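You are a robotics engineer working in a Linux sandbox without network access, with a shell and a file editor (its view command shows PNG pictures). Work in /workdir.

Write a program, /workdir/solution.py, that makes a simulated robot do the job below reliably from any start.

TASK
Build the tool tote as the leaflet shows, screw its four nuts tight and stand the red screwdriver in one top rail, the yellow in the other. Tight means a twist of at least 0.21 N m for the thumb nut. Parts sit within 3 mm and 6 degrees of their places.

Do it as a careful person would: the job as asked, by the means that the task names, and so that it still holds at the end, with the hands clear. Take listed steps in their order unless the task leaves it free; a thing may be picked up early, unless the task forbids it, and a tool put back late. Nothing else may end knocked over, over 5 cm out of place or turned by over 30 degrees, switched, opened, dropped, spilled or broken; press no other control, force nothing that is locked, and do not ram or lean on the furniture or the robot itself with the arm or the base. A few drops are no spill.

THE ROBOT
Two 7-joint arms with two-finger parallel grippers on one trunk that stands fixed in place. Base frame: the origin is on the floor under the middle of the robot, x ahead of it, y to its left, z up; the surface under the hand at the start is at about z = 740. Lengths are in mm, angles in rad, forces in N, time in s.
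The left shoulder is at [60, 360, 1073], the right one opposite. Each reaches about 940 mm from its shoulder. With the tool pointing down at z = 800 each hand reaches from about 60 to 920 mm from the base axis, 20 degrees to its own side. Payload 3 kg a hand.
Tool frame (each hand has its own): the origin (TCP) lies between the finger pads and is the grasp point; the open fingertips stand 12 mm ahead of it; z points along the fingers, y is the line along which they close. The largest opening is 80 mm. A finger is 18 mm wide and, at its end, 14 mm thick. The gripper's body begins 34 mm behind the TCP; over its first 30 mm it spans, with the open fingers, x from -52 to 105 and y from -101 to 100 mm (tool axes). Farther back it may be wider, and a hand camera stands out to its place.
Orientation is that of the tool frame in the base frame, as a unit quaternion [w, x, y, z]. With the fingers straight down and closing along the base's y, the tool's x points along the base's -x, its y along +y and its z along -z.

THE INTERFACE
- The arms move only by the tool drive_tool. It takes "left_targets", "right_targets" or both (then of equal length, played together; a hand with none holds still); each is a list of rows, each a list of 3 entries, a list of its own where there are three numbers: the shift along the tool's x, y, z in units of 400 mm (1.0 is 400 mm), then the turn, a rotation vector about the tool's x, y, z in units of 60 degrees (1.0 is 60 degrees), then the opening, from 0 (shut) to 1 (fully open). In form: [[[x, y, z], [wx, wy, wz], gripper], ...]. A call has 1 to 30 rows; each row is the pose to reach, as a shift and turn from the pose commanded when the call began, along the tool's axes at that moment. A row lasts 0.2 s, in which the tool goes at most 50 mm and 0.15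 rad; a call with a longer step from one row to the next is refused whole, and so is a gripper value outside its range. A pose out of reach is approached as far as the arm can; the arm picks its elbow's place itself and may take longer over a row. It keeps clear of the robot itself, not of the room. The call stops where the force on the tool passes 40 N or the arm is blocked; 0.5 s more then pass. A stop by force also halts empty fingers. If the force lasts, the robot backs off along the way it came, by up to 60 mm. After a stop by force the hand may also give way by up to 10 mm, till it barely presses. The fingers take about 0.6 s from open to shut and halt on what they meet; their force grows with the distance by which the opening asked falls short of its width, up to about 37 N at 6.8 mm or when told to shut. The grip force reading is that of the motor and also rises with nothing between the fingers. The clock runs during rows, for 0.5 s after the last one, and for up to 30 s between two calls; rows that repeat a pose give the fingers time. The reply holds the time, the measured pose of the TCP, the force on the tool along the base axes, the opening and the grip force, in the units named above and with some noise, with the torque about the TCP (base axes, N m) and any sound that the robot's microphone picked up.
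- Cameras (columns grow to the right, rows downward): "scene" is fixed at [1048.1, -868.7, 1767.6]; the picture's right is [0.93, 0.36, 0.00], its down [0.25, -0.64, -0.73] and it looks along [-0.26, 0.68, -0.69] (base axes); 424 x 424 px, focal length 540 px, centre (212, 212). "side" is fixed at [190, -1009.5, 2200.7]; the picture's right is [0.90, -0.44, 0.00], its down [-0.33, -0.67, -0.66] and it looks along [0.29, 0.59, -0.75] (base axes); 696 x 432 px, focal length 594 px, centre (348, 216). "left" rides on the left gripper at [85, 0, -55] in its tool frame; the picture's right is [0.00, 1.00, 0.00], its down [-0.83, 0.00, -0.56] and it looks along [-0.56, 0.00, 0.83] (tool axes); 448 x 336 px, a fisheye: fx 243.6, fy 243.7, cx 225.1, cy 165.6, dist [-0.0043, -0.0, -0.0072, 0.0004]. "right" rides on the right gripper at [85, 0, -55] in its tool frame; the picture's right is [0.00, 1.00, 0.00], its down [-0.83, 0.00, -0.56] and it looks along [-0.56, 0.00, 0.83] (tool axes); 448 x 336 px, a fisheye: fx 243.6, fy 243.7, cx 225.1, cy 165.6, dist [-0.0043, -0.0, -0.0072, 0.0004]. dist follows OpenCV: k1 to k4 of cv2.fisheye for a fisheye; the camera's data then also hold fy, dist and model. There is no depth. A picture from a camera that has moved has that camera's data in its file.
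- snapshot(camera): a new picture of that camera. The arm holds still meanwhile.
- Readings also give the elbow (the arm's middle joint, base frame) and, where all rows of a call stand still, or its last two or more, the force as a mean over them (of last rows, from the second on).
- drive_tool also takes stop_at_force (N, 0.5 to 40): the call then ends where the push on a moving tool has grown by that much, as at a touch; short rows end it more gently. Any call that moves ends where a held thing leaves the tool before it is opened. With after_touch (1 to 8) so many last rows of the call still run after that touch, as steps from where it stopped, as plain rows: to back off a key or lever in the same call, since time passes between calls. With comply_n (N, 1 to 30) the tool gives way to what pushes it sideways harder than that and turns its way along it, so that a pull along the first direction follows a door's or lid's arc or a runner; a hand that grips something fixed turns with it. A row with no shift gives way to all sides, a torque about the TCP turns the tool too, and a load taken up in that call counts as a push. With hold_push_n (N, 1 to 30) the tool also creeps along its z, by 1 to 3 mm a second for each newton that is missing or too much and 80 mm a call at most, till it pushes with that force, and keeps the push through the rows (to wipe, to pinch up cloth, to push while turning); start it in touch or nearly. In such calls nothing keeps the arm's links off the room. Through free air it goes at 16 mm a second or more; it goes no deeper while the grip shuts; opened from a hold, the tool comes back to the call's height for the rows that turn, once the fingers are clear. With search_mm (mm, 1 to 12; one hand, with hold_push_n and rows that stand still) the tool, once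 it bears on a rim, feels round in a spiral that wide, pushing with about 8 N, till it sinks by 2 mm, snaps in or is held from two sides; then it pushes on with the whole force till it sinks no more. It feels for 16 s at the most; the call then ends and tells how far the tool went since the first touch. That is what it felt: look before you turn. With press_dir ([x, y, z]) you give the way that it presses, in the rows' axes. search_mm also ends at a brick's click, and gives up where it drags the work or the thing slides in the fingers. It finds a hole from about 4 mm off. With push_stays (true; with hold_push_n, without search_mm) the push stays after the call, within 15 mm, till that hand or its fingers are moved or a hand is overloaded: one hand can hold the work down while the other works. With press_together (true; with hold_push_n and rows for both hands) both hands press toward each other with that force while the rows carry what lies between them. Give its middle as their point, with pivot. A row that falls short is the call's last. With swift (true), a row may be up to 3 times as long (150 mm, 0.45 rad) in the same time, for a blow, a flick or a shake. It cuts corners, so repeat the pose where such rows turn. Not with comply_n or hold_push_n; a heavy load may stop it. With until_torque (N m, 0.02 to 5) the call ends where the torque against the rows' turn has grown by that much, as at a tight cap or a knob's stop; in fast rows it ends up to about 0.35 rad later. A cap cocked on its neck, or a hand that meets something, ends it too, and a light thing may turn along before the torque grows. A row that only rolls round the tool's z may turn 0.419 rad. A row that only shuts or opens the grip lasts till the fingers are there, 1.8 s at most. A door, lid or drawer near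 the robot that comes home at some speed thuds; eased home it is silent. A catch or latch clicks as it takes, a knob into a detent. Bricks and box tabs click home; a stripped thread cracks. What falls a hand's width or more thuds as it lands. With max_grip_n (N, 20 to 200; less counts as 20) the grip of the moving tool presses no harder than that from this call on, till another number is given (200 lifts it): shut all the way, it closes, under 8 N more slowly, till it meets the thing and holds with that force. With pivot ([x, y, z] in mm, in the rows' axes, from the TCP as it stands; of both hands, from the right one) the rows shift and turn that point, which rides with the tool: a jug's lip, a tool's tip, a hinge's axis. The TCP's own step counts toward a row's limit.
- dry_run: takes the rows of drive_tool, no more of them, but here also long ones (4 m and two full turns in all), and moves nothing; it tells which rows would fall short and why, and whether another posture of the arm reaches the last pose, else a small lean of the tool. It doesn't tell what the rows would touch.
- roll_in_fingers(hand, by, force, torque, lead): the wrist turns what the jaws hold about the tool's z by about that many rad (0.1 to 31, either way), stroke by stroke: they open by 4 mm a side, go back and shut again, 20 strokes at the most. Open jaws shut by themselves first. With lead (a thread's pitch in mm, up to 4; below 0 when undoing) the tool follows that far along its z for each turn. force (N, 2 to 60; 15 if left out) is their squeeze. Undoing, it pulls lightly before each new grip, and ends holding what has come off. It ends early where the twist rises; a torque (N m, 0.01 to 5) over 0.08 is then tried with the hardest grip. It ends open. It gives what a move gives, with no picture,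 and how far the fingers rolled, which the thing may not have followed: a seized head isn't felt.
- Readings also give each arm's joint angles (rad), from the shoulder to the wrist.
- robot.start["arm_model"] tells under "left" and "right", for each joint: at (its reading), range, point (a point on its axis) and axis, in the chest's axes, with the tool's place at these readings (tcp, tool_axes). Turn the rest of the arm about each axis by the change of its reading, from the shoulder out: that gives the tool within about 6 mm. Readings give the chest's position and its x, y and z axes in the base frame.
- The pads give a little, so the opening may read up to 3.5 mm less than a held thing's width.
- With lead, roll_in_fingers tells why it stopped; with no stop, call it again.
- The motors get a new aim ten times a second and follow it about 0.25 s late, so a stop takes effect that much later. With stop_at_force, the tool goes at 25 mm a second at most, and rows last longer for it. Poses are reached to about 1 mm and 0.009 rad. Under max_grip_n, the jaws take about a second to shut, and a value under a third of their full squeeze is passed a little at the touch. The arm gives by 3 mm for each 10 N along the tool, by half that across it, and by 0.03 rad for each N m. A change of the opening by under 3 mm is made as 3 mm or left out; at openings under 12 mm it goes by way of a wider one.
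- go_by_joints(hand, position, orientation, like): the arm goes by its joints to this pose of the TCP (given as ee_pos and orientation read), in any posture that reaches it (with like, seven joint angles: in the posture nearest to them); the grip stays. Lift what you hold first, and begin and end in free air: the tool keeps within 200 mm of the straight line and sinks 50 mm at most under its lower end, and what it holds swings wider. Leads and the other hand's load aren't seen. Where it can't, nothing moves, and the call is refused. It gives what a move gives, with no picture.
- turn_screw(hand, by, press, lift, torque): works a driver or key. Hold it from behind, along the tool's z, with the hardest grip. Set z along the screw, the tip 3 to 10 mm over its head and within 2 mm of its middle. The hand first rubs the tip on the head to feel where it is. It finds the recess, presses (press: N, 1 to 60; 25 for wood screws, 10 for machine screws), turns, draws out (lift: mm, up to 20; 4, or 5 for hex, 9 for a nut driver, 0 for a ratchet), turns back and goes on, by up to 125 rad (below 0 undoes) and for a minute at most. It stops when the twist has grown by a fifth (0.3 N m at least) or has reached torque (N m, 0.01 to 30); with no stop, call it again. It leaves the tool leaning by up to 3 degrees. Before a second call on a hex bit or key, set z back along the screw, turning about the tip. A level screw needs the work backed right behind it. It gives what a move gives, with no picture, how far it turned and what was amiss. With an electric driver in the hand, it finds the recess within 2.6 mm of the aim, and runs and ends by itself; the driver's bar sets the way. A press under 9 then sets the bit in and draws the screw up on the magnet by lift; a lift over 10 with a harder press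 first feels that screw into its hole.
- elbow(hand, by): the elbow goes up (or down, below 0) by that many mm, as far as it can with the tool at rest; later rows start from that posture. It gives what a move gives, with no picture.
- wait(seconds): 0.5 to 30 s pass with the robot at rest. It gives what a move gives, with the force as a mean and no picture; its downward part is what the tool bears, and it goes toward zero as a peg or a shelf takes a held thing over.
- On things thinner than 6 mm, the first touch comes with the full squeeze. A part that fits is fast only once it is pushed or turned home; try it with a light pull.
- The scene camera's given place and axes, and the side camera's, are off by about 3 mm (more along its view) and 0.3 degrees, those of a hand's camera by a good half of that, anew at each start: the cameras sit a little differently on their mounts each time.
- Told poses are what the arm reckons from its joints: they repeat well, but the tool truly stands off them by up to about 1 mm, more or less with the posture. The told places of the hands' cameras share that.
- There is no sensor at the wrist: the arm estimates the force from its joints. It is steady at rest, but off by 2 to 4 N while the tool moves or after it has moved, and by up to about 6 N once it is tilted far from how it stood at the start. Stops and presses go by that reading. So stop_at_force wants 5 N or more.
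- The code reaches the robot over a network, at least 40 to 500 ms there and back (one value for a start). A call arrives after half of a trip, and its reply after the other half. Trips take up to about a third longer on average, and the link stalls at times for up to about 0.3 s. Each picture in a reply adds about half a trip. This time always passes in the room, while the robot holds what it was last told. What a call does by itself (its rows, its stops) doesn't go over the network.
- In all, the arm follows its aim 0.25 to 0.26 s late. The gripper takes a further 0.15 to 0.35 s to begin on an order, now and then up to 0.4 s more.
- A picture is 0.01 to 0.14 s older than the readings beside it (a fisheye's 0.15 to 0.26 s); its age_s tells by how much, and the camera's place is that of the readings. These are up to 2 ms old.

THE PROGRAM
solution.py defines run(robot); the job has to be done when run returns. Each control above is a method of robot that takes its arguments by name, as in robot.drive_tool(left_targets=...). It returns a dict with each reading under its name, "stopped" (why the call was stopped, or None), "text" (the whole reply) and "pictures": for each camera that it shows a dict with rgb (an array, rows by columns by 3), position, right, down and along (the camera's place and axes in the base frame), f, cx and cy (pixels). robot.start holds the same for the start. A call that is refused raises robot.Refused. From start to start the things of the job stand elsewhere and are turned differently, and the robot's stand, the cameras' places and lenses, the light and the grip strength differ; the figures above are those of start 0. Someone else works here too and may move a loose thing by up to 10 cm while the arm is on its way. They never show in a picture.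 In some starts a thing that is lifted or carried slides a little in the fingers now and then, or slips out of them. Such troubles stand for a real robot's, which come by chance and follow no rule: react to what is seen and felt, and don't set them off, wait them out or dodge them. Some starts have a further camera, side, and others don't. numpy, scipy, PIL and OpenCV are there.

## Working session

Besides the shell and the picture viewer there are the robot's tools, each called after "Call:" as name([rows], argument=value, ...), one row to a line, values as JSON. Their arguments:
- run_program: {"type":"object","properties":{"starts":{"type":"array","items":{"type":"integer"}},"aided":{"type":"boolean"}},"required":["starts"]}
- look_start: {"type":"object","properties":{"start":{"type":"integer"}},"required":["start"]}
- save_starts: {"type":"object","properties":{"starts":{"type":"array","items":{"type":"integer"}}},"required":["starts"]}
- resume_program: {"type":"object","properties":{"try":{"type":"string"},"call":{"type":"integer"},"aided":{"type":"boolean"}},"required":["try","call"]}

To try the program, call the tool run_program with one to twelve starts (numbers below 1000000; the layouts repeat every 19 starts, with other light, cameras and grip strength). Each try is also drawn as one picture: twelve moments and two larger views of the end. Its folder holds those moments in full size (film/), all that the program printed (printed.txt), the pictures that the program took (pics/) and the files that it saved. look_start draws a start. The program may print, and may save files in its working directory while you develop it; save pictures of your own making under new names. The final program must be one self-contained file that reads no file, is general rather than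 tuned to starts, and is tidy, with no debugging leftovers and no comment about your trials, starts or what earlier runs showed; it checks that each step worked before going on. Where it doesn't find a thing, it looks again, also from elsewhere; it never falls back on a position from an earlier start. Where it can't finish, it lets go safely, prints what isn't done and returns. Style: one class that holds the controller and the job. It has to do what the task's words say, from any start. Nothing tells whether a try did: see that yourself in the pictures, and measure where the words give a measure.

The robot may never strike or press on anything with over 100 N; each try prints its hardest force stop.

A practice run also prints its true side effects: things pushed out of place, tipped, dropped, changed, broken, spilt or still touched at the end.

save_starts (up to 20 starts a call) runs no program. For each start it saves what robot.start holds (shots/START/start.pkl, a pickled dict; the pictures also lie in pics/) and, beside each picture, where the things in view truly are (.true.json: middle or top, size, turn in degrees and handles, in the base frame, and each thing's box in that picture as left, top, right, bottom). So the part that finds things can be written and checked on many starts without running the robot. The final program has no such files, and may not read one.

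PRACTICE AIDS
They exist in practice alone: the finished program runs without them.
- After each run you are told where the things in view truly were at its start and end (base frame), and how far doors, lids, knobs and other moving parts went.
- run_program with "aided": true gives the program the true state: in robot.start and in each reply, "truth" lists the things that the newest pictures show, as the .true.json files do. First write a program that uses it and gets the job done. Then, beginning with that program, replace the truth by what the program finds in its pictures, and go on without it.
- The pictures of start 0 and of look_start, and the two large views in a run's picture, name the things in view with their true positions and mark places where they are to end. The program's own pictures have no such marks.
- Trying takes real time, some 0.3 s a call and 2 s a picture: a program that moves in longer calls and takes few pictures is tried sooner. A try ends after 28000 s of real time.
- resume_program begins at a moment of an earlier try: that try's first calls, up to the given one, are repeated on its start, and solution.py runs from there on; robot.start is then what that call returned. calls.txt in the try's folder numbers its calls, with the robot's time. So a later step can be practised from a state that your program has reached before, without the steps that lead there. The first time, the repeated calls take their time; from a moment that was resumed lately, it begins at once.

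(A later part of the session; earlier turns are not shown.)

View /workdir/x/end031.png

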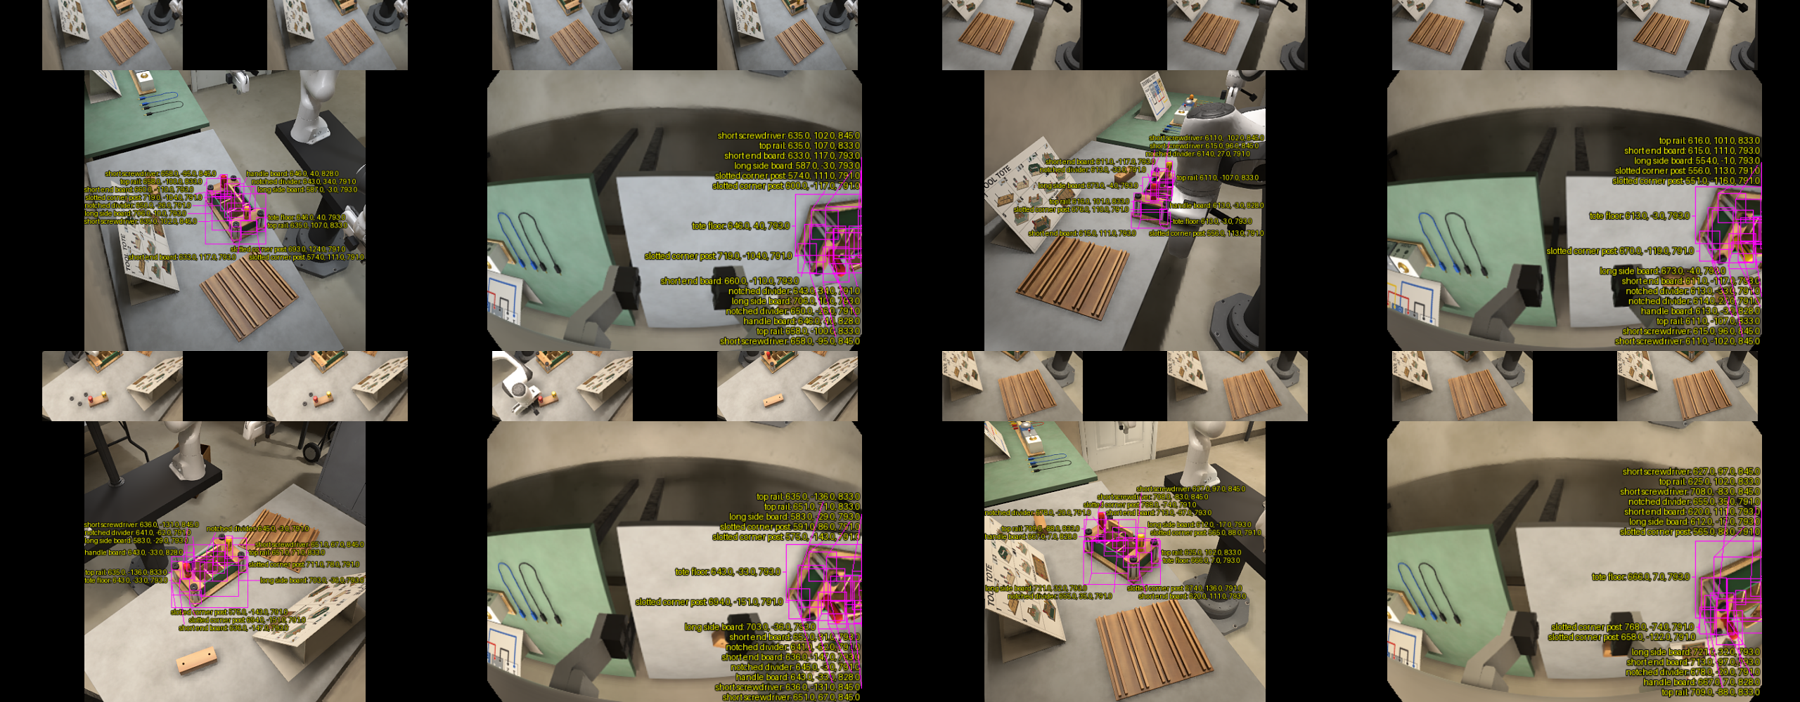

